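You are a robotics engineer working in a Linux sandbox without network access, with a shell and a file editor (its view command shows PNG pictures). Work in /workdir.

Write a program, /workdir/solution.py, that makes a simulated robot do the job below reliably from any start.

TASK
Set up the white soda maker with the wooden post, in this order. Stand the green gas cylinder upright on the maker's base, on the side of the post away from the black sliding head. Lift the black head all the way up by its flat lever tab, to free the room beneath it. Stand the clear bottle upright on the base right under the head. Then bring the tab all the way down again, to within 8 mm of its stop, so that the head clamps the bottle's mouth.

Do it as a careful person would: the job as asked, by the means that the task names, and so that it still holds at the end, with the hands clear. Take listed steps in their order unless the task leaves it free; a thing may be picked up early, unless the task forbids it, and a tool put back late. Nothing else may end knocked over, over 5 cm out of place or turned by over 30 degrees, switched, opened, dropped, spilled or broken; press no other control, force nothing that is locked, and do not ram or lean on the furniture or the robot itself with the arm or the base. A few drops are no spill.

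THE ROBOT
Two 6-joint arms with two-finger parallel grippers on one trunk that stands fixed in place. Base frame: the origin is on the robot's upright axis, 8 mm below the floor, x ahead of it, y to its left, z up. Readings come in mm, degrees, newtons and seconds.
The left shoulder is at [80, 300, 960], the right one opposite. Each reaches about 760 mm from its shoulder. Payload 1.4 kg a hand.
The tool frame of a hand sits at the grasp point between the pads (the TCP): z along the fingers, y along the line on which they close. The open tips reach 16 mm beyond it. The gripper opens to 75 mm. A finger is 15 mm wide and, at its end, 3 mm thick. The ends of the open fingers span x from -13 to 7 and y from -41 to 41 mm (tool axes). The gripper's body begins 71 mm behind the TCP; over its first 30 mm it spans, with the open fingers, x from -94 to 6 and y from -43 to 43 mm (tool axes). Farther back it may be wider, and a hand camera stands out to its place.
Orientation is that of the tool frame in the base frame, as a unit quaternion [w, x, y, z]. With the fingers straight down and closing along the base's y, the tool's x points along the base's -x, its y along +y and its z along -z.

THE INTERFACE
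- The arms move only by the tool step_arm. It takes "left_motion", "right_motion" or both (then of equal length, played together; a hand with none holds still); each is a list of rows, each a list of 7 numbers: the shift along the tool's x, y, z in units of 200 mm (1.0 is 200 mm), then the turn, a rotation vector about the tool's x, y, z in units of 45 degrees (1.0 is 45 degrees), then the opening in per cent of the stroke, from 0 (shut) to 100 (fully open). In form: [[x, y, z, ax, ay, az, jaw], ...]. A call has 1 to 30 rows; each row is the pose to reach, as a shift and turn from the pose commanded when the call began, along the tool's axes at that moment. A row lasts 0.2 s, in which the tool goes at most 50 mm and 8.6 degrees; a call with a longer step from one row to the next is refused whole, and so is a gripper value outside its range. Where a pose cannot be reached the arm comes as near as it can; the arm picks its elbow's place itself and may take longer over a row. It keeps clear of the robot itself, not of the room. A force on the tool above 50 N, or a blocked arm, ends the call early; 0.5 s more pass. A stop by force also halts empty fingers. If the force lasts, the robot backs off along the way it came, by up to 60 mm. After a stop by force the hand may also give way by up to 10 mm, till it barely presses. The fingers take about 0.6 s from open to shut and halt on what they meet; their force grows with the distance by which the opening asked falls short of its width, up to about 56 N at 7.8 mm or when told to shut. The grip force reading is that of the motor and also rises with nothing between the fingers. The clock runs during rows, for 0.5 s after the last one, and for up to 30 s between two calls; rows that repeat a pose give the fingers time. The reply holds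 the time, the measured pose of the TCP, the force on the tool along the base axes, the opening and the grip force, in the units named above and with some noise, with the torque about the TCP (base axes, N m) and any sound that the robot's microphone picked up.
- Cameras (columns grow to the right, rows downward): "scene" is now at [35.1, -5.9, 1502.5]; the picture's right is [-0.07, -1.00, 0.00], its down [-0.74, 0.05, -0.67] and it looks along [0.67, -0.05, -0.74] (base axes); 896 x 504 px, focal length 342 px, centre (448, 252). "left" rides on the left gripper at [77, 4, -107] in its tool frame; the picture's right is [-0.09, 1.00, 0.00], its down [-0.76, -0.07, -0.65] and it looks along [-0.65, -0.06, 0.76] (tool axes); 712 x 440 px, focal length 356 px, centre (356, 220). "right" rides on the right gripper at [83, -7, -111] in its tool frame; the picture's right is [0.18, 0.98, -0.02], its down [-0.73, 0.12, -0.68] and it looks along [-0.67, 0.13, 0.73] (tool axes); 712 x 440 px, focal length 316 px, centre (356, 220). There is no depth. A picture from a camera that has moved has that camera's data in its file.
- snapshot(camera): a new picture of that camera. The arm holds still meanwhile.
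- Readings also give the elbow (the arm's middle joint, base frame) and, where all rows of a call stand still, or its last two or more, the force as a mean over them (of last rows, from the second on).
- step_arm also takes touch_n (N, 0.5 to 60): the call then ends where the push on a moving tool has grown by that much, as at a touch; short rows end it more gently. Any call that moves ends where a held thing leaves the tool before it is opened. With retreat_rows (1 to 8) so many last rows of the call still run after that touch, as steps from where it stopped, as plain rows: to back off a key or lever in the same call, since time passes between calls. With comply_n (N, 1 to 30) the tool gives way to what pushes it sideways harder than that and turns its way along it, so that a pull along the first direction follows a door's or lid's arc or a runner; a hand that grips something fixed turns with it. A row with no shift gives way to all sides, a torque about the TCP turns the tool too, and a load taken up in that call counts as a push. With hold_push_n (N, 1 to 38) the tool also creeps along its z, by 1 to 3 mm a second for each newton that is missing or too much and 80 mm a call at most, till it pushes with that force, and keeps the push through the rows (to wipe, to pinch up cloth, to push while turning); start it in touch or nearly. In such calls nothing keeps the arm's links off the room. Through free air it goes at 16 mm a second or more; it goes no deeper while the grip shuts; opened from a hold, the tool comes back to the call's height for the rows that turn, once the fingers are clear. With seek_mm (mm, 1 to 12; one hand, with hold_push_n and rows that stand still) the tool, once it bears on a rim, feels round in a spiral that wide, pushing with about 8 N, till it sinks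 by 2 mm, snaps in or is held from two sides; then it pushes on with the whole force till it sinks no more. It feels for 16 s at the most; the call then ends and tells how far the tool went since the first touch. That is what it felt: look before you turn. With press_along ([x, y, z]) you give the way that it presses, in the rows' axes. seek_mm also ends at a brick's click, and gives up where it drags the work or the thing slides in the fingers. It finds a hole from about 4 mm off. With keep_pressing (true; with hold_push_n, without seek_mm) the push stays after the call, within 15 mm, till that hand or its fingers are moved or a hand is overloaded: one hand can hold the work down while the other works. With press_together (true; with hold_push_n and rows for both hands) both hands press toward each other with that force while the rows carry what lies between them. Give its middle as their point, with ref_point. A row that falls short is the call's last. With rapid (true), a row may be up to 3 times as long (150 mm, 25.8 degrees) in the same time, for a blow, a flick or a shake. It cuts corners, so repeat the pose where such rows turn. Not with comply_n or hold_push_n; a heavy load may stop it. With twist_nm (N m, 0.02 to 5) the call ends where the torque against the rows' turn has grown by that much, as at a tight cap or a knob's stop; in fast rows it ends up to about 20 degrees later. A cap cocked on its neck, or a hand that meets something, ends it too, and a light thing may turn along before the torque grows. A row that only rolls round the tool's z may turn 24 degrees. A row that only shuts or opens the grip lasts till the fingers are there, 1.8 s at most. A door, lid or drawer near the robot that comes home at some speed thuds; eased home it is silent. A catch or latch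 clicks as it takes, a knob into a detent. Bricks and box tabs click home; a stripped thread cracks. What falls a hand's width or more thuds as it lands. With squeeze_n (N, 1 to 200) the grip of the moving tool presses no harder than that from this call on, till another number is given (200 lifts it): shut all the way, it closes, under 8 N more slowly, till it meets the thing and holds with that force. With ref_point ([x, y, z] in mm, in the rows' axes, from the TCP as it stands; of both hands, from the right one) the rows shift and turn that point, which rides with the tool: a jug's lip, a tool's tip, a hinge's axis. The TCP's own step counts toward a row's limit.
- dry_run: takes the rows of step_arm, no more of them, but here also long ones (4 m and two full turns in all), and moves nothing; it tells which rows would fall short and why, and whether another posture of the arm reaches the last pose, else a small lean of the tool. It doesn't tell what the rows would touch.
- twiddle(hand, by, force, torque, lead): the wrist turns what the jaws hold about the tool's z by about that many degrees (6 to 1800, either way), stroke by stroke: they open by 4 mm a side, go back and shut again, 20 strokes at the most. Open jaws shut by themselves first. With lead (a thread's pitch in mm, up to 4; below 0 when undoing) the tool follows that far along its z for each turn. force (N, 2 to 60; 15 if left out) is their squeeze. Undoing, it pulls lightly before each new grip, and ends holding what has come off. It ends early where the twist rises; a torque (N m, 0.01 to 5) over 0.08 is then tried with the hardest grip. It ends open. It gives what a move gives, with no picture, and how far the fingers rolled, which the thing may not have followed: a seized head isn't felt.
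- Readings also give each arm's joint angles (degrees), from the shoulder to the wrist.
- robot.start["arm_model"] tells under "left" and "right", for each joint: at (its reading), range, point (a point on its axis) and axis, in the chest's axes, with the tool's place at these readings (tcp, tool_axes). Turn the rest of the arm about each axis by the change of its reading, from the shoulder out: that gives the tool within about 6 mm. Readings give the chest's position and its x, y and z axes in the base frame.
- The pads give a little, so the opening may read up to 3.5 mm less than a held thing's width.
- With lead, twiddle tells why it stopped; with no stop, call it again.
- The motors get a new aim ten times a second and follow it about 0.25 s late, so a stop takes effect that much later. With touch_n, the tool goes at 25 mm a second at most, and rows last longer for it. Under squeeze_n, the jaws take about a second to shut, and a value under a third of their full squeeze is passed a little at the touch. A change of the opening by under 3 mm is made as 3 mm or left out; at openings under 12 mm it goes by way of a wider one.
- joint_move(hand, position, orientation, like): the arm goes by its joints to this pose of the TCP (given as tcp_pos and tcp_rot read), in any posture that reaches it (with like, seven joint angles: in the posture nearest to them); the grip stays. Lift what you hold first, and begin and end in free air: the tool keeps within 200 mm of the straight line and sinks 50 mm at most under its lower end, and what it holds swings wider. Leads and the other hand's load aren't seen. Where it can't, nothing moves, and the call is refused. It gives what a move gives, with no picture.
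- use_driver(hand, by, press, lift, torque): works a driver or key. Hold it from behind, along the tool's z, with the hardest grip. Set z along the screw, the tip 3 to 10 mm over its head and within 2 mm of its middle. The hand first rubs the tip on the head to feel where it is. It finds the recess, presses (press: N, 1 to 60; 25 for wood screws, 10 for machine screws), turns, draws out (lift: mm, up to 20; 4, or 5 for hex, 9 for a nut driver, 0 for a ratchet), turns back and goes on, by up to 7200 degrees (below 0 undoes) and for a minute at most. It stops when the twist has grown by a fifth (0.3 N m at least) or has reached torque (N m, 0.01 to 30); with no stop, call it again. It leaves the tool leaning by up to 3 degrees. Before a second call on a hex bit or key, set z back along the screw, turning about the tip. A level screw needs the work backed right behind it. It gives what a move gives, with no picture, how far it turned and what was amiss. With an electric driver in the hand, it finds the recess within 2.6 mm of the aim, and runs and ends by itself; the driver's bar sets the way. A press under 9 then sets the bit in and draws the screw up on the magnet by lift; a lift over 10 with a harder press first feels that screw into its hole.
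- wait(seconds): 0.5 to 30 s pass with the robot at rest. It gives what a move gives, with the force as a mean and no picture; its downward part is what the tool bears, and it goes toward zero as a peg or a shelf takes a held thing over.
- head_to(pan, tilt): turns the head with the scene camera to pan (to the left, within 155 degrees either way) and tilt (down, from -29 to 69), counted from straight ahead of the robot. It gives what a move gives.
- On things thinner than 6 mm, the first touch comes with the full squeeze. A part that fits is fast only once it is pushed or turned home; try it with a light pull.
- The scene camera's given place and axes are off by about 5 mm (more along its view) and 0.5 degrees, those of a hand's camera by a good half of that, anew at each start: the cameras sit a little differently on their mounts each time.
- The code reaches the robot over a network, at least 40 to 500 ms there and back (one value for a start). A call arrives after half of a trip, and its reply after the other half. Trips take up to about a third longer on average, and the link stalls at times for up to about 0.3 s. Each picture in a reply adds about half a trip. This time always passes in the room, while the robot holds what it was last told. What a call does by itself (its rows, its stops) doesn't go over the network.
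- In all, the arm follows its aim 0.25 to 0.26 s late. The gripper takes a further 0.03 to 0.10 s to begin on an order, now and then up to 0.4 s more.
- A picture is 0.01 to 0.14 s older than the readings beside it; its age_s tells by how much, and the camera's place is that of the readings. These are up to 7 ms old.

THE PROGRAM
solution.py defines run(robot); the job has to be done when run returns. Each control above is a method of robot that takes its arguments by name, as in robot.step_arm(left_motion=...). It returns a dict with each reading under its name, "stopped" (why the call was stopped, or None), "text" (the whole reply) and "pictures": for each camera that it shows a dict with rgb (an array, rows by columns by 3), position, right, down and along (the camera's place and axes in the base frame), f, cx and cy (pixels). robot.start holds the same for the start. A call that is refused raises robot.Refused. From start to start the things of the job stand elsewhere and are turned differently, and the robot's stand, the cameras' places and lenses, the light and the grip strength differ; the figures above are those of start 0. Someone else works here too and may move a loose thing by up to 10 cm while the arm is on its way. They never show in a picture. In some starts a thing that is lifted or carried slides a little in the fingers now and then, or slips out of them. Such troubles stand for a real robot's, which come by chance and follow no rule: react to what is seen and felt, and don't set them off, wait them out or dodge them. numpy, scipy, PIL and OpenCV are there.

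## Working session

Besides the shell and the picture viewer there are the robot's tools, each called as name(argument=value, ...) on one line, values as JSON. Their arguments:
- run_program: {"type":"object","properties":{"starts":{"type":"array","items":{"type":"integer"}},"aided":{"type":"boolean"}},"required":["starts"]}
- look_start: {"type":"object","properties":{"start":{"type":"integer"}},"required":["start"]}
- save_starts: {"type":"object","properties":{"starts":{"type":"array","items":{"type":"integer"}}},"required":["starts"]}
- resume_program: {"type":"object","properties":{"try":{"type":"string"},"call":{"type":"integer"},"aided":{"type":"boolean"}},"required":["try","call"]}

Start 0 reads:
time_s: 0.0
left_tcp_pos: [397.5, 302.1, 885.6]
left_tcp_rot: [0.002, 0.001, 1.0, 0.004]
left_wrist_force: [0.3, 1.5, -0.2]
left_moment: [0.03, 0.03, 0.0]
left_grip_width: 75.0
left_gripper_force: 0.0
left_joint angles: [-0.1, 26.6, 0.0, 93.2, 59.9, 90.4, -0.2]
left_elbow: [198.0, 300.1, 1196.1]
right_tcp_pos: [397.8, -303.6, 884.2]
right_tcp_rot: [0.002, 0.001, 1.0, -0.004]
right_wrist_force: [0.5, -0.2, -0.1]
right_moment: [-0.04, 0.0, -0.01]
right_grip_width: 75.0
right_gripper_force: 0.2
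right_joint angles: [-0.4, 26.8, 0.0, 93.3, 59.7, 90.4, -0.3]
right_elbow: [198.9, -301.0, 1196.1]
chest position: [0.1, 0.0, 960.1]
chest axes: [[1.0, 0.0, 0.0], [0.0, 1.0, 0.0], [0.0, 0.0, 1.0]]
head pan, tilt: [-4.2, 47.8]
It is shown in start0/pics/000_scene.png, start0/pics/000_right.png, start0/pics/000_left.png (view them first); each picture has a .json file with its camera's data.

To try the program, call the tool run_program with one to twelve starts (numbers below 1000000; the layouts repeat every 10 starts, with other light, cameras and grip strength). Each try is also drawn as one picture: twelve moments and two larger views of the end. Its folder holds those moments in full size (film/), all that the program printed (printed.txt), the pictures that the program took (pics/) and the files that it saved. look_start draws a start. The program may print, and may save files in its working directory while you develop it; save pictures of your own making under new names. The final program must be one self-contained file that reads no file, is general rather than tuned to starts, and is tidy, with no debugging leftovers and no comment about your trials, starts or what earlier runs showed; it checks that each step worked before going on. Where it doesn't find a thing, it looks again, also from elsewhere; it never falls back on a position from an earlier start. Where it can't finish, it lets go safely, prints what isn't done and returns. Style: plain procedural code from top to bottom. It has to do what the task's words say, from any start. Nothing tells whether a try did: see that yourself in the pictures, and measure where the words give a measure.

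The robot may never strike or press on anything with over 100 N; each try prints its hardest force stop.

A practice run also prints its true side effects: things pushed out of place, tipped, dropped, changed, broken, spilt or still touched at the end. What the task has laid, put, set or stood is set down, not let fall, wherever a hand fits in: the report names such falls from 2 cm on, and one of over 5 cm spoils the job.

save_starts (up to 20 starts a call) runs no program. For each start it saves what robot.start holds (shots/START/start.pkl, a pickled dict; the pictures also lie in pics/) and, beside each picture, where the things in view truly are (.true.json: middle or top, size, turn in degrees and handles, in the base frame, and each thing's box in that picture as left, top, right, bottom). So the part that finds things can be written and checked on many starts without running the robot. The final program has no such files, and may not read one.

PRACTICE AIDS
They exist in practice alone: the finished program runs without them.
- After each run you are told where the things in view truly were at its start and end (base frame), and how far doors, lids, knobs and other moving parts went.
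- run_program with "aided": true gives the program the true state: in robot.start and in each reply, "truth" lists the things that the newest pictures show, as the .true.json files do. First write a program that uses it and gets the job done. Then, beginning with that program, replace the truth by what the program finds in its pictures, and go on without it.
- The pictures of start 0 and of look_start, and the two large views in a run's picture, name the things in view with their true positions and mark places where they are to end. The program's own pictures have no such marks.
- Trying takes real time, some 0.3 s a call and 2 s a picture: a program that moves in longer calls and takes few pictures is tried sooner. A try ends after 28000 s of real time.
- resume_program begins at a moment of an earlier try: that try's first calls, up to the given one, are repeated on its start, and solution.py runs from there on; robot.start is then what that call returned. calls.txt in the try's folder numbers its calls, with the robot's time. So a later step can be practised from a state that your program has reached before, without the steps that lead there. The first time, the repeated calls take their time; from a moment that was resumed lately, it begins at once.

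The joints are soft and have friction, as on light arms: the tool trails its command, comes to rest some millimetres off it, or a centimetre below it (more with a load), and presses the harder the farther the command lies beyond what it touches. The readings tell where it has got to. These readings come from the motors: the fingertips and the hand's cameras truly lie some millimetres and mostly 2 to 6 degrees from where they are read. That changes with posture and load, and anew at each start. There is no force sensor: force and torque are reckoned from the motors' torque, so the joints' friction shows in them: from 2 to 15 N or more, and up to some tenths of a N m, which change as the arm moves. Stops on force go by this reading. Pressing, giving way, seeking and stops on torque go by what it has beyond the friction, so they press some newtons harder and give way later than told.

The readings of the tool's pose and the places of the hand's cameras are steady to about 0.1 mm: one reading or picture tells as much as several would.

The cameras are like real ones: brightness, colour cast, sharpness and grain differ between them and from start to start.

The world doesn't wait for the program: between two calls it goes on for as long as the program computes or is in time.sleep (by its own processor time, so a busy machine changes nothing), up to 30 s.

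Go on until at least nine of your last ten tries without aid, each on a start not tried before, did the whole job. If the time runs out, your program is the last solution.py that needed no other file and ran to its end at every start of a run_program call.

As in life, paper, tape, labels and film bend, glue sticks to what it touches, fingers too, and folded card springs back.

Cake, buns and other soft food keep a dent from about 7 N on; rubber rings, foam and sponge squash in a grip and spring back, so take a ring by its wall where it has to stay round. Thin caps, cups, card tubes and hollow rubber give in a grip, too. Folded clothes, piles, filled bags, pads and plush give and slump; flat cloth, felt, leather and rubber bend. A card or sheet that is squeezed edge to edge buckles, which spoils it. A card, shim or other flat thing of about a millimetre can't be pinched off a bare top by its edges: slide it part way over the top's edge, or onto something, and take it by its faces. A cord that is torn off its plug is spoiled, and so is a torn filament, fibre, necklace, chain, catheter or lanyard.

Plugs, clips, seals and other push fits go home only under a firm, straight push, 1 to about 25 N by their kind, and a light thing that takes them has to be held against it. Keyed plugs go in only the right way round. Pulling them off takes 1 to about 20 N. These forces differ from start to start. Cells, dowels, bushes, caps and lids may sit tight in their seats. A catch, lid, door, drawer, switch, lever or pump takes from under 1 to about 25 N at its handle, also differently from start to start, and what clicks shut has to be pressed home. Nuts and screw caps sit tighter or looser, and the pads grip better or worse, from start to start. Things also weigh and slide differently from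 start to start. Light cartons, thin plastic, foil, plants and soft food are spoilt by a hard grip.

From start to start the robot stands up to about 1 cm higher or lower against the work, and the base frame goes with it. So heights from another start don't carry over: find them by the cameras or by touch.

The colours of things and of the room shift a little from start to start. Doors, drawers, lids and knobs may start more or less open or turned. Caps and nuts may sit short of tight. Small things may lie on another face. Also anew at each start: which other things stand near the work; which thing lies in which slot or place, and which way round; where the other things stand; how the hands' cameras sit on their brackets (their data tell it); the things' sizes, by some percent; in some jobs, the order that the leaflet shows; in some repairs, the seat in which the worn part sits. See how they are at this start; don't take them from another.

```bash
cd /workdir; ls -laR . | head -50; cat start0/pics/*.json; nproc; python3 -c "import cv2, scipy, numpy; print(cv2.__version__, scipy.__version__, numpy.__version__)"
```

```text
.:
total 16
drwxr-xr-x  4 agent agent 4096 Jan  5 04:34 .
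drwxr-xr-x 22 root  root  4096 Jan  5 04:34 ..
drwxr-xr-x  2 agent agent 4096 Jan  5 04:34 pics
drwxr-xr-x  3 agent agent 4096 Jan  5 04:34 start0

./pics:
total 8
drwxr-xr-x 2 agent agent 4096 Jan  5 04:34 .
drwxr-xr-x 4 agent agent 4096 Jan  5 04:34 ..

./start0:
total 12
drwxr-xr-x 3 agent agent 4096 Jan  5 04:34 .
drwxr-xr-x 4 agent agent 4096 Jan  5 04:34 ..
drwxr-xr-x 2 agent agent 4096 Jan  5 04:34 pics

./start0/pics:
total 1364
drwxr-xr-x 2 agent agent   4096 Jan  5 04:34 .
drwxr-xr-x 3 agent agent   4096 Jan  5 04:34 ..
-rw-r--r-- 1 agent agent    194 Jan  1  1970 000_left.json
-rw-r--r-- 1 agent agent 355610 Jan  1  1970 000_left.png
-rw-r--r-- 1 agent agent    196 Jan  1  1970 000_right.json
-rw-r--r-- 1 agent agent 355539 Jan  1  1970 000_right.png
-rw-r--r-- 1 agent agent    195 Jan  1  1970 000_scene.json
-rw-r--r-- 1 agent agent 659509 Jan  1  1970 000_scene.png
{"position": [320.8, 304.9, 991.0], "right": [0.0942, 0.9955, 0.0087], "down": [0.7539, -0.077, 0.6525], "along": [0.6502, -0.055, -0.7577], "f": 356.1, "cx": 356.0, "cy": 220.0, "age_s": 0.121}{"position": [315.5, -309.9, 993.4], "right": [-0.1733, 0.9849, 0.0088], "down": [0.7218, 0.1209, 0.6815], "along": [0.6701, 0.1245, -0.7318], "f": 316.2, "cx": 356.0, "cy": 220.0, "age_s": 0.111}{"position": [35.1, -5.9, 1502.5], "right": [-0.0724, -0.9974, 0.0], "down": [-0.7394, 0.0537, -0.6712], "along": [0.6694, -0.0486, -0.7413], "f": 341.7, "cx": 448.0, "cy": 252.0, "age_s": 0.135}2
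4.12.0 1.16.1 2.3.5
```

View /workdir/start0/pics/000_scene.png

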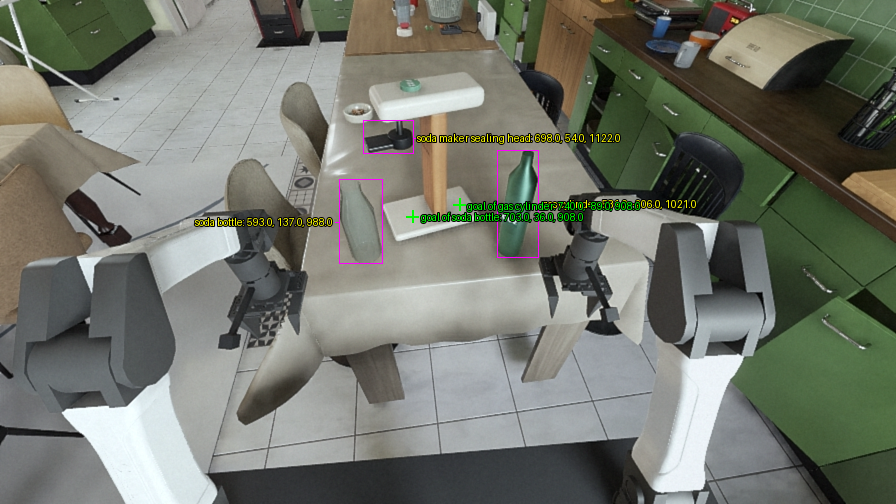

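View /workdir/start0/pics/000_right.png

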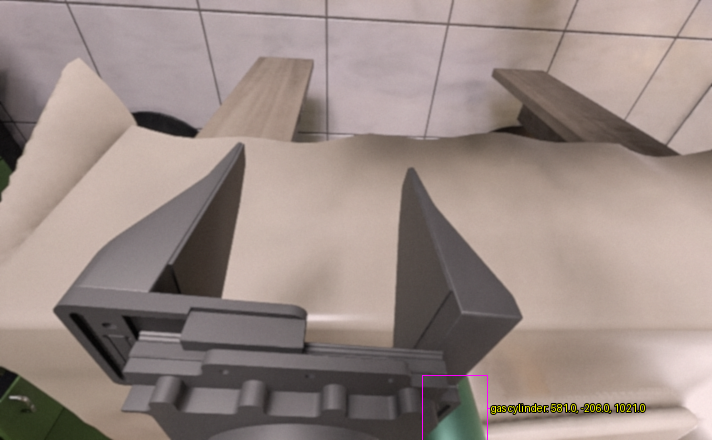

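View /workdir/start0/pics/000_left.png

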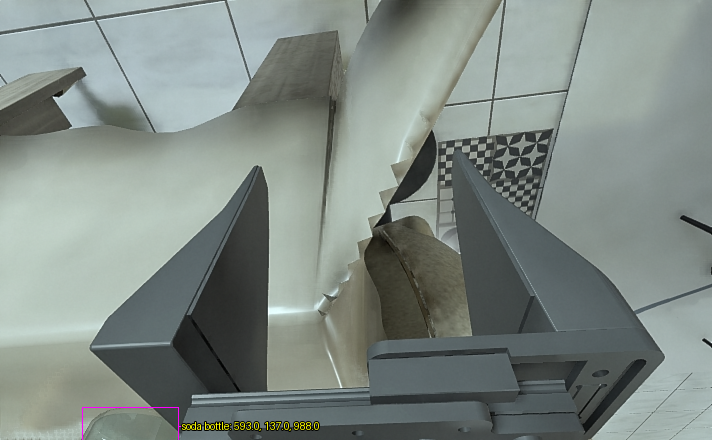

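save_starts(starts=[0,1,2,3,4,5,6,7,8,9,10,11,12,13,14,15,16,17,18,19])

```text
shots/0: start.pkl, pics/000_scene.true.json, pics/000_right.true.json, pics/000_left.true.json
shots/1: start.pkl, pics/000_scene.true.json, pics/000_right.true.json, pics/000_left.true.json
shots/2: start.pkl, pics/000_scene.true.json, pics/000_right.true.json, pics/000_left.true.json
shots/3: start.pkl, pics/000_scene.true.json, pics/000_right.true.json, pics/000_left.true.json
shots/4: start.pkl, pics/000_scene.true.json, pics/000_right.true.json, pics/000_left.true.json
shots/5: start.pkl, pics/000_scene.true.json, pics/000_right.true.json, pics/000_left.true.json
shots/6: start.pkl, pics/000_scene.true.json, pics/000_right.true.json, pics/000_left.true.json
shots/7: start.pkl, pics/000_scene.true.json, pics/000_right.true.json, pics/000_left.true.json
shots/8: start.pkl, pics/000_scene.true.json, pics/000_right.true.json, pics/000_left.true.json
shots/9: start.pkl, pics/000_scene.true.json, pics/000_right.true.json, pics/000_left.true.json
shots/10: start.pkl, pics/000_scene.true.json, pics/000_right.true.json, pics/000_left.true.json
shots/11: start.pkl, pics/000_scene.true.json, pics/000_right.true.json, pics/000_left.true.json
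shots/12: start.pkl, pics/000_scene.true.json, pics/000_right.true.json, pics/000_left.true.json
shots/13: start.pkl, pics/000_scene.true.json, pics/000_right.true.json, pics/000_left.true.json
shots/14: start.pkl, pics/000_scene.true.json, pics/000_right.true.json, pics/000_left.true.json
shots/15: start.pkl, pics/000_scene.true.json, pics/000_right.true.json, pics/000_left.true.json
shots/16: start.pkl, pics/000_scene.true.json, pics/000_right.true.json, pics/000_left.true.json
shots/17: start.pkl, pics/000_scene.true.json, pics/000_right.true.json, pics/000_left.true.json
shots/18: start.pkl, pics/000_scene.true.json, pics/000_right.true.json, pics/000_left.true.json
shots/19: start.pkl, pics/000_scene.true.json, pics/000_right.true.json, pics/000_left.true.json
```

```bash
cd /workdir; ls -R shots | head -40
```

```text
shots:
0
1
10
11
12
13
14
15
16
17
18
19
2
3
4
5
6
7
8
9

shots/0:
pics
start.pkl

shots/0/pics:
000_left.json
000_left.png
000_left.true.json
000_right.json
000_right.png
000_right.true.json
000_scene.json
000_scene.png
000_scene.true.json

shots/1:
pics
start.pkl
```

```bash
cd /workdir; cat shots/0/pics/000_scene.true.json; echo; python3 -c "
import pickle
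d=pickle.load(open('shots/0/start.pkl','rb'))
for k,v in d.items():
    if k!='pictures': print(k,':',v)
print(d['pictures']['scene'].keys())
"
for i in $(seq 0 19); do echo == $i; cat shots/$i/pics/000_scene.true.json | tr -d ' \n'; echo; done
```

```text
{"time_s": 0.0, "things": [{"name": "gas cylinder", "centre": [581.0, -206.0, 1021.0], "size": [58.0, 58.0, 265.0], "yaw": 48.0, "tilt": 0, "foot_top_z": [888.0, 1153.0], "box": [497, 150, 538, 257]}, {"name": "soda maker gas cylinder bay", "top": [740.0, -89.0, 908.0], "size": [72.0, 72.0], "yaw": -163.0}, {"name": "soda maker sealing head", "centre": [698.0, 54.0, 1122.0], "handles": [[685.0, 95.0, 1122.0]], "moves": "slides", "axis": [0.0, 0.0, -1.0], "now": 44.0, "shut_open": [0.0, 44.0], "box": [363, 120, 413, 153]}, {"name": "soda bottle", "centre": [593.0, 137.0, 988.0], "size": [74.0, 71.0, 200.0], "yaw": 102.0, "tilt": 0, "foot_top_z": [888.0, 1088.0], "box": [339, 179, 382, 263]}, {"name": "soda maker bottle stand", "top": [703.0, 36.0, 908.0], "size": [90.0, 90.0], "yaw": -163.0}]}
stopped : None
text : time_s: 0.0
left_tcp_pos: [397.5, 302.1, 885.6]
left_tcp_rot: [0.002, 0.001, 1.0, 0.004]
left_wrist_force: [0.3, 1.5, -0.2]
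left_moment: [0.03, 0.03, 0.0]
left_grip_width: 75.0
left_gripper_force: 0.0
left_joint angles: [-0.1, 26.6, 0.0, 93.2, 59.9, 90.4, -0.2]
left_elbow: [198.0, 300.1, 1196.1]
right_tcp_pos: [397.8, -303.6, 884.2]
right_tcp_rot: [0.002, 0.001, 1.0, -0.004]
right_wrist_force: [0.5, -0.2, -0.1]
right_moment: [-0.04, 0.0, -0.01]
right_grip_width: 75.0
right_gripper_force: 0.2
right_joint angles: [-0.4, 26.8, 0.0, 93.3, 59.7, 90.4, -0.3]
right_elbow: [198.9, -301.0, 1196.1]
chest position: [0.1, 0.0, 960.1]
chest axes: [[1.0, 0.0, 0.0], [0.0, 1.0, 0.0], [0.0, 0.0, 1.0]]
head pan, tilt: [-4.2, 47.8]
time_s : 0.0
left_tcp_pos : [397.5, 302.1, 885.6]
left_tcp_rot : [0.002, 0.001, 1.0, 0.004]
left_wrist_force : [0.3, 1.5, -0.2]
left_moment : [0.03, 0.03, 0.0]
left_grip_width : 75.0
left_gripper_force : 0.0
left_joint angles : [-0.1, 26.6, 0.0, 93.2, 59.9, 90.4, -0.2]
left_elbow : [198.0, 300.1, 1196.1]
right_tcp_pos : [397.8, -303.6, 884.2]
right_tcp_rot : [0.002, 0.001, 1.0, -0.004]
right_wrist_force : [0.5, -0.2, -0.1]
right_moment : [-0.04, 0.0, -0.01]
right_grip_width : 75.0
right_gripper_force : 0.2
right_joint angles : [-0.4, 26.8, 0.0, 93.3, 59.7, 90.4, -0.3]
right_elbow : [198.9, -301.0, 1196.1]
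chest position : [0.1, 0.0, 960.1]
chest axes : [[1.0, 0.0, 0.0], [0.0, 1.0, 0.0], [0.0, 0.0, 1.0]]
head pan, tilt : [-4.2, 47.8]
arm_model : {'left': {'at': [-0.13, 26.62, 0.0, 93.23, 59.91, 90.35, -0.21], 'range': [[-148.0, 173.0], [-88.0, 118.0], [0.0, 0.0], [2.0, 175.0], [-88.0, 88.0], [2.0, 178.0], [-118.0, 118.0]], 'point': [[60.0, 300.0, -40.9], [80.0, 300.0, 0.0], [80.0, 300.0, 0.0], [198.3, 300.3, 236.0], [440.6, 300.8, 166.1], [480.4, 301.0, 92.3], [441.1, 301.1, 56.8]], 'axis': [[0.0, 0.0, -1.0], [-0.0023, 1.0, 0.0], [0.0, 0.0, 0.0], [-0.0023, 1.0, 0.0], [-0.0023, 1.0, 0.0], [1.0, 0.0023, 0.0042], [-0.0042, -0.0061, 1.0]], 'slides': [False, False, False, False, False, False, False], 'tcp': [397.6, 302.0, -74.4], 'tool_axes': [[-1.0, 0.0015, -0.0042], [0.0014, 1.0, 0.0061], [0.0042, 0.0061, -1.0]]}, 'right': {'at': [-0.36, 26.78, 0.0, 93.32, 59.67, 90.38, -0.31], 'range': [[-148.0, 173.0], [-88.0, 118.0], [0.0, 0.0], [2.0, 175.0], [-88.0, 88.0], [2.0, 178.0], [-118.0, 118.0]], 'point': [[60.0, -300.0, -40.9], [80.0, -300.1, 0.0], [80.0, -300.1, 0.0], [199.0, -300.9, 235.7], [441.0, -302.4, 164.7], [480.8, -302.7, 90.8], [441.4, -302.6, 55.4]], 'axis': [[0.0, 0.0, 1.0], [0.0063, 1.0, 0.0], [0.0, 0.0, 0.0], [0.0063, 1.0, 0.0], [0.0063, 1.0, 0.0], [-1.0, 0.0063, -0.0038], [0.0038, -0.0067, -1.0]], 'slides': [False, False, False, False, False, False, False], 'tcp': [397.9, -303.5, -75.8], 'tool_axes': [[-1.0, 0.0009, -0.0038], [0.0009, 1.0, -0.0067], [0.0038, -0.0067, -1.0]]}}
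dict_keys(['position', 'right', 'down', 'along', 'f', 'cx', 'cy', 'age_s', 'rgb'])
== 0
{"time_s":0.0,"things":[{"name":"gascylinder","centre":[581.0,-206.0,1021.0],"size":[58.0,58.0,265.0],"yaw":48.0,"tilt":0,"foot_top_z":[888.0,1153.0],"box":[497,150,538,257]},{"name":"sodamakergascylinderbay","top":[740.0,-89.0,908.0],"size":[72.0,72.0],"yaw":-163.0},{"name":"sodamakersealinghead","centre":[698.0,54.0,1122.0],"handles":[[685.0,95.0,1122.0]],"moves":"slides","axis":[0.0,0.0,-1.0],"now":44.0,"shut_open":[0.0,44.0],"box":[363,120,413,153]},{"name":"sodabottle","centre":[593.0,137.0,988.0],"size":[74.0,71.0,200.0],"yaw":102.0,"tilt":0,"foot_top_z":[888.0,1088.0],"box":[339,179,382,263]},{"name":"sodamakerbottlestand","top":[703.0,36.0,908.0],"size":[90.0,90.0],"yaw":-163.0}]}
== 1
{"time_s":0.0,"things":[{"name":"gascylinder","centre":[621.0,-129.0,1022.0],"size":[58.0,58.0,265.0],"yaw":-151.0,"tilt":0,"foot_top_z":[890.0,1155.0],"box":[540,207,588,312]},{"name":"sodamakergascylinderbay","top":[762.0,-82.0,910.0],"size":[72.0,72.0],"yaw":-159.0},{"name":"sodamakersealinghead","centre":[710.0,57.0,1124.0],"handles":[[695.0,97.0,1124.0]],"moves":"slides","axis":[0.0,0.0,-1.0],"now":44.0,"shut_open":[0.0,44.0],"box":[460,175,506,201]},{"name":"sodabottle","centre":[551.0,133.0,990.0],"size":[74.0,71.0,200.0],"yaw":-40.0,"tilt":0,"foot_top_z":[890.0,1090.0],"box":[421,237,456,320]},{"name":"sodamakerbottlestand","top":[716.0,39.0,910.0],"size":[90.0,90.0],"yaw":-159.0}]}
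== 2
{"time_s":0.0,"things":[{"name":"gascylinder","centre":[577.0,-262.0,1013.0],"size":[58.0,58.0,265.0],"yaw":-79.0,"tilt":0,"foot_top_z":[880.0,1145.0],"box":[567,125,632,250]},{"name":"sodamakergascylinderbay","top":[651.0,-39.0,900.0],"size":[72.0,72.0],"yaw":-163.0},{"name":"sodamakersealinghead","centre":[608.0,104.0,1114.0],"handles":[[596.0,145.0,1114.0]],"moves":"slides","axis":[0.0,0.0,-1.0],"now":44.0,"shut_open":[0.0,44.0],"box":[361,109,423,147]},{"name":"sodabottle","centre":[516.0,332.0,980.0],"size":[74.0,71.0,200.0],"yaw":132.0,"tilt":0,"foot_top_z":[880.0,1080.0],"box":[238,173,307,271]},{"name":"sodamakerbottlestand","top":[614.0,86.0,900.0],"size":[90.0,90.0],"yaw":-163.0},{"name":"canoflager","centre":[792.0,-237.0,955.0],"size":[66.0,66.0,150.0],"yaw":157.0,"tilt":0,"foot_top_z":[880.0,1030.0],"box":[541,111,582,180]},{"name":"sodamaker","centre":[631.0,28.0,1048.0],"size":[140.0,230.0,335.0],"yaw":-163.0,"tilt":0,"foot_top_z":[880.0,1215.0],"box":[370,48,516,251]}]}
== 3
{"time_s":0.0,"things":[{"name":"gascylinder","centre":[704.0,-235.0,1016.0],"size":[58.0,58.0,265.0],"yaw":87.0,"tilt":0,"foot_top_z":[884.0,1149.0],"box":[646,239,712,359]},{"name":"sodamakergascylinderbay","top":[707.0,-6.0,904.0],"size":[72.0,72.0],"yaw":-176.0},{"name":"sodamakersealinghead","centre":[695.0,143.0,1118.0],"handles":[[692.0,186.0,1118.0]],"moves":"slides","axis":[0.0,0.0,-1.0],"now":44.0,"shut_open":[0.0,44.0],"box":[452,212,507,242]},{"name":"sodabottle","centre":[515.0,351.0,984.0],"size":[74.0,71.0,200.0],"yaw":152.0,"tilt":0,"foot_top_z":[884.0,1084.0],"box":[328,273,375,371]},{"name":"sodamakerbottlestand","top":[697.0,124.0,904.0],"size":[90.0,90.0],"yaw":-176.0},{"name":"mayonnaisejar","centre":[562.0,-164.0,947.0],"size":[84.0,84.0,126.0],"yaw":169.0,"tilt":0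,"foot_top_z":[884.0,1010.0],"box":[603,351,666,419]},{"name":"lid","centre":[562.0,-164.0,1005.0],"size":[72.0,71.0,17.0],"yaw":169.0,"tilt":0,"foot_top_z":[996.0,1013.0],"box":[621,336,669,376]}]}
== 4
{"time_s":0.0,"things":[{"name":"gascylinder","centre":[638.0,-397.0,1004.0],"size":[58.0,58.0,265.0],"yaw":74.0,"tilt":0,"foot_top_z":[872.0,1137.0],"box":[502,150,537,251]},{"name":"sodamakergascylinderbay","top":[687.0,-277.0,892.0],"size":[72.0,72.0],"yaw":176.0},{"name":"sodamakersealinghead","centre":[697.0,-128.0,1106.0],"handles":[[699.0,-85.0,1106.0]],"moves":"slides","axis":[0.0,0.0,-1.0],"now":44.0,"shut_open":[0.0,44.0],"box":[372,154,421,183]},{"name":"sodabottle","centre":[595.0,38.0,972.0],"size":[74.0,71.0,200.0],"yaw":24.0,"tilt":0,"foot_top_z":[872.0,1072.0],"box":[316,222,364,307]},{"name":"sodamakerbottlestand","top":[695.0,-147.0,892.0],"size":[90.0,90.0],"yaw":176.0}]}
== 5
{"time_s":0.0,"things":[{"name":"gascylinder","centre":[680.0,-354.0,1020.0],"size":[58.0,58.0,265.0],"yaw":-15.0,"tilt":0,"foot_top_z":[888.0,1153.0],"box":[467,131,494,225]},{"name":"sodamakergascylinderbay","top":[674.0,-222.0,908.0],"size":[72.0,72.0],"yaw":175.0},{"name":"sodamakersealinghead","centre":[688.0,-74.0,1122.0],"handles":[[692.0,-31.0,1122.0]],"moves":"slides","axis":[0.0,0.0,-1.0],"now":44.0,"shut_open":[0.0,44.0],"box":[340,147,387,176]},{"name":"sodabottle","centre":[647.0,132.0,988.0],"size":[74.0,71.0,200.0],"yaw":92.0,"tilt":0,"foot_top_z":[888.0,1088.0],"box":[263,203,320,281]},{"name":"sodamakerbottlestand","top":[686.0,-93.0,908.0],"size":[90.0,90.0],"yaw":175.0},{"name":"sodamaker","centre":[681.0,-152.0,1055.0],"size":[140.0,230.0,335.0],"yaw":175.0,"tilt":0,"foot_top_z":[888.0,1223.0],"box":[344,104,456,259]}]}
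== 6
{"time_s":0.0,"things":[{"name":"gascylinder","centre":[638.0,-476.0,1009.0],"size":[58.0,58.0,265.0],"yaw":-72.0,"tilt":0,"foot_top_z":[876.0,1141.0],"box":[642,150,700,222]},{"name":"sodamakergascylinderbay","top":[663.0,-271.0,896.0],"size":[72.0,72.0],"yaw":176.0},{"name":"sodamakersealinghead","centre":[673.0,-122.0,1110.0],"handles":[[676.0,-80.0,1110.0]],"moves":"slides","axis":[0.0,0.0,-1.0],"now":44.0,"shut_open":[0.0,44.0],"box":[463,144,517,176]},{"name":"sodabottle","centre":[520.0,-21.0,976.0],"size":[74.0,71.0,200.0],"yaw":-134.0,"tilt":0,"foot_top_z":[876.0,1076.0],"box":[422,224,463,320]},{"name":"sodamakerbottlestand","top":[672.0,-141.0,896.0],"size":[90.0,90.0],"yaw":176.0},{"name":"sodamaker","centre":[667.0,-201.0,1044.0],"size":[140.0,230.0,335.0],"yaw":176.0,"tilt":0,"foot_top_z":[876.0,1211.0],"box":[468,101,613,274]},{"name":"sodamakergasbutton","centre":[670.0,-171.0,1216.0],"handles":[[670.0,-171.0,1220.0]],"moves":"slides","axis":[0.0,0.0,-1.0],"now":-0.0,"shut_open":[0.0,6.0],"box":[515,101,539,116]}]}
== 7
{"time_s":0.0,"things":[{"name":"gascylinder","centre":[676.0,-291.0,1018.0],"size":[58.0,58.0,265.0],"yaw":-83.0,"tilt":0,"foot_top_z":[886.0,1151.0],"box":[569,199,619,301]},{"name":"sodamakergascylinderbay","top":[708.0,-195.0,906.0],"size":[72.0,72.0],"yaw":-170.0},{"name":"sodamakersealinghead","centre":[681.0,-48.0,1120.0],"handles":[[674.0,-6.0,1120.0]],"moves":"slides","axis":[0.0,0.0,-1.0],"now":44.0,"shut_open":[0.0,44.0],"box":[462,193,512,221]},{"name":"sodabottle","centre":[516.0,8.0,986.0],"size":[74.0,71.0,200.0],"yaw":13.0,"tilt":0,"foot_top_z":[886.0,1086.0],"box":[440,265,478,354]},{"name":"sodamakerbottlestand","top":[685.0,-67.0,906.0],"size":[90.0,90.0],"yaw":-170.0},{"name":"canofchickpeas","centre":[523.0,-228.0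,941.0],"size":[75.0,75.0,110.0],"yaw":-106.0,"tilt":0,"foot_top_z":[886.0,996.0],"box":[549,296,600,360]},{"name":"tinofsauerkraut","centre":[812.0,172.0,945.0],"size":[100.0,100.0,118.0],"yaw":-136.0,"tilt":0,"foot_top_z":[886.0,1004.0],"box":[381,208,422,264]}]}
== 8
{"time_s":0.0,"things":[{"name":"gascylinder","centre":[613.0,-166.0,1018.0],"size":[58.0,58.0,265.0],"yaw":-65.0,"tilt":0,"foot_top_z":[886.0,1151.0],"box":[578,205,639,306]},{"name":"sodamakergascylinderbay","top":[674.0,24.0,906.0],"size":[72.0,72.0],"yaw":-174.0},{"name":"sodamakersealinghead","centre":[660.0,172.0,1120.0],"handles":[[656.0,215.0,1120.0]],"moves":"slides","axis":[0.0,0.0,-1.0],"now":44.0,"shut_open":[0.0,44.0],"box":[438,167,484,194]},{"name":"sodabottle","centre":[500.0,212.0,986.0],"size":[74.0,71.0,200.0],"yaw":176.0,"tilt":0,"foot_top_z":[886.0,1086.0],"box":[409,228,443,307]},{"name":"sodamakerbottlestand","top":[662.0,153.0,906.0],"size":[90.0,90.0],"yaw":-174.0},{"name":"tinofbeetroot","centre":[770.0,-254.0,941.0],"size":[73.0,73.0,110.0],"yaw":155.0,"tilt":0,"foot_top_z":[886.0,996.0],"box":[620,221,655,271]},{"name":"muscadespicejar","centre":[719.0,323.0,932.0],"size":[42.0,42.0,92.0],"yaw":-137.0,"tilt":0,"foot_top_z":[886.0,978.0],"box":[408,205,424,238]}]}
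== 9
{"time_s":0.0,"things":[{"name":"gascylinder","centre":[585.0,-247.0,1013.0],"size":[58.0,58.0,265.0],"yaw":-11.0,"tilt":0,"foot_top_z":[881.0,1146.0],"box":[593,258,655,366]},{"name":"sodamakergascylinderbay","top":[720.0,12.0,901.0],"size":[72.0,72.0],"yaw":-179.0},{"name":"sodamakersealinghead","centre":[717.0,161.0,1115.0],"handles":[[715.0,204.0,1115.0]],"moves":"slides","axis":[0.0,0.0,-1.0],"now":44.0,"shut_open":[0.0,44.0],"box":[411,202,457,228]},{"name":"sodabottle","centre":[645.0,314.0,981.0],"size":[74.0,71.0,200.0],"yaw":94.0,"tilt":0,"foot_top_z":[881.0,1081.0],"box":[352,235,389,311]},{"name":"sodamakerbottlestand","top":[717.0,142.0,901.0],"size":[90.0,90.0],"yaw":-179.0},{"name":"tinoftomatoes","centre":[742.0,-255.0,936.0],"size":[73.0,73.0,110.0],"yaw":34.0,"tilt":0,"foot_top_z":[881.0,991.0],"box":[583,264,626,317]},{"name":"sodamaker","centre":[719.0,82.0,1048.0],"size":[140.0,230.0,335.0],"yaw":-179.0,"tilt":0,"foot_top_z":[881.0,1216.0],"box":[420,168,527,318]}]}
== 10
{"time_s":0.0,"things":[{"name":"gascylinder","centre":[581.0,-206.0,1021.0],"size":[58.0,58.0,265.0],"yaw":48.0,"tilt":0,"foot_top_z":[888.0,1153.0],"box":[434,179,464,293]},{"name":"sodamakergascylinderbay","top":[740.0,-89.0,908.0],"size":[72.0,72.0],"yaw":-163.0},{"name":"sodamakersealinghead","centre":[698.0,54.0,1122.0],"handles":[[685.0,95.0,1122.0]],"moves":"slides","axis":[0.0,0.0,-1.0],"now":44.0,"shut_open":[0.0,44.0],"box":[267,165,325,205]},{"name":"sodabottle","centre":[593.0,137.0,988.0],"size":[74.0,71.0,200.0],"yaw":102.0,"tilt":0,"foot_top_z":[888.0,1088.0],"box":[244,237,307,330]},{"name":"sodamakerbottlestand","top":[703.0,36.0,908.0],"size":[90.0,90.0],"yaw":-163.0}]}
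== 11
{"time_s":0.0,"things":[{"name":"gascylinder","centre":[621.0,-129.0,1022.0],"size":[58.0,58.0,265.0],"yaw":-151.0,"tilt":0,"foot_top_z":[890.0,1155.0],"box":[529,145,578,256]},{"name":"sodamakergascylinderbay","top":[762.0,-82.0,910.0],"size":[72.0,72.0],"yaw":-159.0},{"name":"sodamakersealinghead","centre":[710.0,57.0,1124.0],"handles":[[695.0,97.0,1124.0]],"moves":"slides","axis":[0.0,0.0,-1.0],"now":44.0,"shut_open":[0.0,44.0],"box":[442,111,493,142]},{"name":"sodabottle","centre":[551.0,133.0,990.0],"size":[74.0,71.0,200.0],"yaw":-40.0,"tilt":0,"foot_top_z":[890.0,1090.0],"box":[405,183,442,268]},{"name":"sodamakerbottlestand","top":[716.0,39.0,910.0],"size":[90.0,90.0],"yaw":-159.0}]}
== 12
{"time_s":0.0,"things":[{"name":"gascylinder","centre":[577.0,-262.0,1013.0],"size":[58.0,58.0,265.0],"yaw":-79.0,"tilt":0,"foot_top_z":[880.0,1145.0],"box":[549,179,604,298]},{"name":"sodamakergascylinderbay","top":[651.0,-39.0,900.0],"size":[72.0,72.0],"yaw":-163.0},{"name":"sodamakersealinghead","centre":[608.0,104.0,1114.0],"handles":[[596.0,145.0,1114.0]],"moves":"slides","axis":[0.0,0.0,-1.0],"now":44.0,"shut_open":[0.0,44.0],"box":[344,171,404,207]},{"name":"sodabottle","centre":[516.0,332.0,980.0],"size":[74.0,71.0,200.0],"yaw":132.0,"tilt":0,"foot_top_z":[880.0,1080.0],"box":[221,236,290,333]},{"name":"sodamakerbottlestand","top":[614.0,86.0,900.0],"size":[90.0,90.0],"yaw":-163.0},{"name":"canoflager","centre":[792.0,-237.0,955.0],"size":[66.0,66.0,150.0],"yaw":157.0,"tilt":0,"foot_top_z":[880.0,1030.0],"box":[519,166,555,230]},{"name":"sodamaker","centre":[631.0,28.0,1048.0],"size":[140.0,230.0,335.0],"yaw":-163.0,"tilt":0,"foot_top_z":[880.0,1215.0],"box":[351,113,490,307]}]}
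== 13
{"time_s":0.0,"things":[{"name":"gascylinder","centre":[704.0,-235.0,1016.0],"size":[58.0,58.0,265.0],"yaw":87.0,"tilt":0,"foot_top_z":[884.0,1149.0],"box":[558,212,603,320]},{"name":"sodamakergascylinderbay","top":[707.0,-6.0,904.0],"size":[72.0,72.0],"yaw":-176.0},{"name":"sodamakersealinghead","centre":[695.0,143.0,1118.0],"handles":[[692.0,186.0,1118.0]],"moves":"slides","axis":[0.0,0.0,-1.0],"now":44.0,"shut_open":[0.0,44.0],"box":[372,208,424,237]},{"name":"sodabottle","centre":[515.0,351.0,984.0],"size":[74.0,71.0,200.0],"yaw":152.0,"tilt":0,"foot_top_z":[884.0,1084.0],"box":[253,287,312,381]},{"name":"sodamakerbottlestand","top":[697.0,124.0,904.0],"size":[90.0,90.0],"yaw":-176.0},{"name":"mayonnaisejar","centre":[562.0,-164.0,947.0],"size":[84.0,84.0,126.0],"yaw":169.0,"tilt":0,"foot_top_z":[884.0,1010.0],"box":[527,320,577,377]},{"name":"lid","centre":[562.0,-164.0,1005.0],"size":[72.0,71.0,17.0],"yaw":169.0,"tilt":0,"foot_top_z":[996.0,1013.0],"box":[537,303,577,337]}]}
== 14
{"time_s":0.0,"things":[{"name":"gascylinder","centre":[638.0,-397.0,1004.0],"size":[58.0,58.0,265.0],"yaw":74.0,"tilt":0,"foot_top_z":[872.0,1137.0],"box":[505,188,543,300]},{"name":"sodamakergascylinderbay","top":[687.0,-277.0,892.0],"size":[72.0,72.0],"yaw":176.0},{"name":"sodamakersealinghead","centre":[697.0,-128.0,1106.0],"handles":[[699.0,-85.0,1106.0]],"moves":"slides","axis":[0.0,0.0,-1.0],"now":44.0,"shut_open":[0.0,44.0],"box":[358,193,413,225]},{"name":"sodabottle","centre":[595.0,38.0,972.0],"size":[74.0,71.0,200.0],"yaw":24.0,"tilt":0,"foot_top_z":[872.0,1072.0],"box":[293,269,346,367]},{"name":"sodamakerbottlestand","top":[695.0,-147.0,892.0],"size":[90.0,90.0],"yaw":176.0}]}
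== 15
{"time_s":0.0,"things":[{"name":"gascylinder","centre":[680.0,-354.0,1020.0],"size":[58.0,58.0,265.0],"yaw":-15.0,"tilt":0,"foot_top_z":[888.0,1153.0],"box":[548,226,589,323]},{"name":"sodamakergascylinderbay","top":[674.0,-222.0,908.0],"size":[72.0,72.0],"yaw":175.0},{"name":"sodamakersealinghead","centre":[688.0,-74.0,1122.0],"handles":[[692.0,-31.0,1122.0]],"moves":"slides","axis":[0.0,0.0,-1.0],"now":44.0,"shut_open":[0.0,44.0],"box":[430,228,476,254]},{"name":"sodabottle","centre":[647.0,132.0,988.0],"size":[74.0,71.0,200.0],"yaw":92.0,"tilt":0,"foot_top_z":[888.0,1088.0],"box":[350,264,387,344]},{"name":"sodamakerbottlestand","top":[686.0,-93.0,908.0],"size":[90.0,90.0],"yaw":175.0},{"name":"sodamaker","centre":[681.0,-152.0,1055.0],"size":[140.0,230.0,335.0],"yaw":175.0,"tilt":0,"foot_top_z":[888.0,1223.0],"box":[439,194,550,338]}]}
== 16
{"time_s":0.0,"things":[{"name":"gascylinder","centre":[638.0,-476.0,1009.0],"size":[58.0,58.0,265.0],"yaw":-72.0,"tilt":0,"foot_top_z":[876.0,1141.0],"box":[574,186,614,253]},{"name":"sodamakergascylinderbay","top":[663.0,-271.0,896.0],"size":[72.0,72.0],"yaw":176.0},{"name":"sodamakersealinghead","centre":[673.0,-122.0,1110.0],"handles":[[676.0,-80.0,1110.0]],"moves":"slides","axis":[0.0,0.0,-1.0],"now":44.0,"shut_open":[0.0,44.0],"box":[407,195,457,224]},{"name":"sodabottle","centre":[520.0,-21.0,976.0],"size":[74.0,71.0,200.0],"yaw":-134.0,"tilt":0,"foot_top_z":[876.0,1076.0],"box":[378,274,421,367]},{"name":"sodamakerbottlestand","top":[672.0,-141.0,896.0],"size":[90.0,90.0],"yaw":176.0},{"name":"sodamaker","centre":[667.0,-201.0,1044.0],"size":[140.0,230.0,335.0],"yaw":176.0,"tilt":0,"foot_top_z":[876.0,1211.0],"box":[419,152,537,316]},{"name":"sodamakergasbutton","centre":[670.0,-171.0,1216.0],"handles":[[670.0,-171.0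,1220.0]],"moves":"slides","axis":[0.0,0.0,-1.0],"now":-0.0,"shut_open":[0.0,6.0],"box":[449,156,470,169]}]}
== 17
{"time_s":0.0,"things":[{"name":"gascylinder","centre":[676.0,-291.0,1018.0],"size":[58.0,58.0,265.0],"yaw":-83.0,"tilt":0,"foot_top_z":[886.0,1151.0],"box":[527,133,571,244]},{"name":"sodamakergascylinderbay","top":[708.0,-195.0,906.0],"size":[72.0,72.0],"yaw":-170.0},{"name":"sodamakersealinghead","centre":[681.0,-48.0,1120.0],"handles":[[674.0,-6.0,1120.0]],"moves":"slides","axis":[0.0,0.0,-1.0],"now":44.0,"shut_open":[0.0,44.0],"box":[404,136,458,169]},{"name":"sodabottle","centre":[516.0,8.0,986.0],"size":[74.0,71.0,200.0],"yaw":13.0,"tilt":0,"foot_top_z":[886.0,1086.0],"box":[391,220,433,315]},{"name":"sodamakerbottlestand","top":[685.0,-67.0,906.0],"size":[90.0,90.0],"yaw":-170.0},{"name":"canofchickpeas","centre":[523.0,-228.0,941.0],"size":[75.0,75.0,110.0],"yaw":-106.0,"tilt":0,"foot_top_z":[886.0,996.0],"box":[510,240,557,305]},{"name":"tinofsauerkraut","centre":[812.0,172.0,945.0],"size":[100.0,100.0,118.0],"yaw":-136.0,"tilt":0,"foot_top_z":[886.0,1004.0],"box":[315,163,367,227]}]}
== 18
{"time_s":0.0,"things":[{"name":"gascylinder","centre":[613.0,-166.0,1018.0],"size":[58.0,58.0,265.0],"yaw":-65.0,"tilt":0,"foot_top_z":[886.0,1151.0],"box":[470,214,506,331]},{"name":"sodamakergascylinderbay","top":[674.0,24.0,906.0],"size":[72.0,72.0],"yaw":-174.0},{"name":"sodamakersealinghead","centre":[660.0,172.0,1120.0],"handles":[[656.0,215.0,1120.0]],"moves":"slides","axis":[0.0,0.0,-1.0],"now":44.0,"shut_open":[0.0,44.0],"box":[266,211,328,244]},{"name":"sodabottle","centre":[500.0,212.0,986.0],"size":[74.0,71.0,200.0],"yaw":176.0,"tilt":0,"foot_top_z":[886.0,1086.0],"box":[247,300,312,403]},{"name":"sodamakerbottlestand","top":[662.0,153.0,906.0],"size":[90.0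,90.0],"yaw":-174.0},{"name":"tinofbeetroot","centre":[770.0,-254.0,941.0],"size":[73.0,73.0,110.0],"yaw":155.0,"tilt":0,"foot_top_z":[886.0,996.0],"box":[498,226,526,281]},{"name":"muscadespicejar","centre":[719.0,323.0,932.0],"size":[42.0,42.0,92.0],"yaw":-137.0,"tilt":0,"foot_top_z":[886.0,978.0],"box":[238,270,269,313]}]}
== 19
{"time_s":0.0,"things":[{"name":"gascylinder","centre":[585.0,-247.0,1013.0],"size":[58.0,58.0,265.0],"yaw":-11.0,"tilt":0,"foot_top_z":[881.0,1146.0],"box":[528,256,568,355]},{"name":"sodamakergascylinderbay","top":[720.0,12.0,901.0],"size":[72.0,72.0],"yaw":-179.0},{"name":"sodamakersealinghead","centre":[717.0,161.0,1115.0],"handles":[[715.0,204.0,1115.0]],"moves":"slides","axis":[0.0,0.0,-1.0],"now":44.0,"shut_open":[0.0,44.0],"box":[346,230,391,254]},{"name":"sodabottle","centre":[645.0,314.0,981.0],"size":[74.0,71.0,200.0],"yaw":94.0,"tilt":0,"foot_top_z":[881.0,1081.0],"box":[291,270,334,346]},{"name":"sodamakerbottlestand","top":[717.0,142.0,901.0],"size":[90.0,90.0],"yaw":-179.0},{"name":"tinoftomatoes","centre":[742.0,-255.0,936.0],"size":[73.0,73.0,110.0],"yaw":34.0,"tilt":0,"foot_top_z":[881.0,991.0],"box":[514,265,545,312]},{"name":"sodamaker","centre":[719.0,82.0,1048.0],"size":[140.0,230.0,335.0],"yaw":-179.0,"tilt":0,"foot_top_z":[881.0,1216.0],"box":[351,196,454,333]}]}
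```

```bash
cd /workdir; mkdir -p viz; python3 -c "
from PIL import Image
for g in range(2):
  W=Image.new('RGB',(896*2,504*3))
  for k in range(6):
    i=g*6+k
    W.paste(Image.open(f'shots/{i}/pics/000_scene.png'),((k%2)*896,(k//2)*504))
  W.save(f'viz/ov{g}.png')
"
```

```text
(no output)
```

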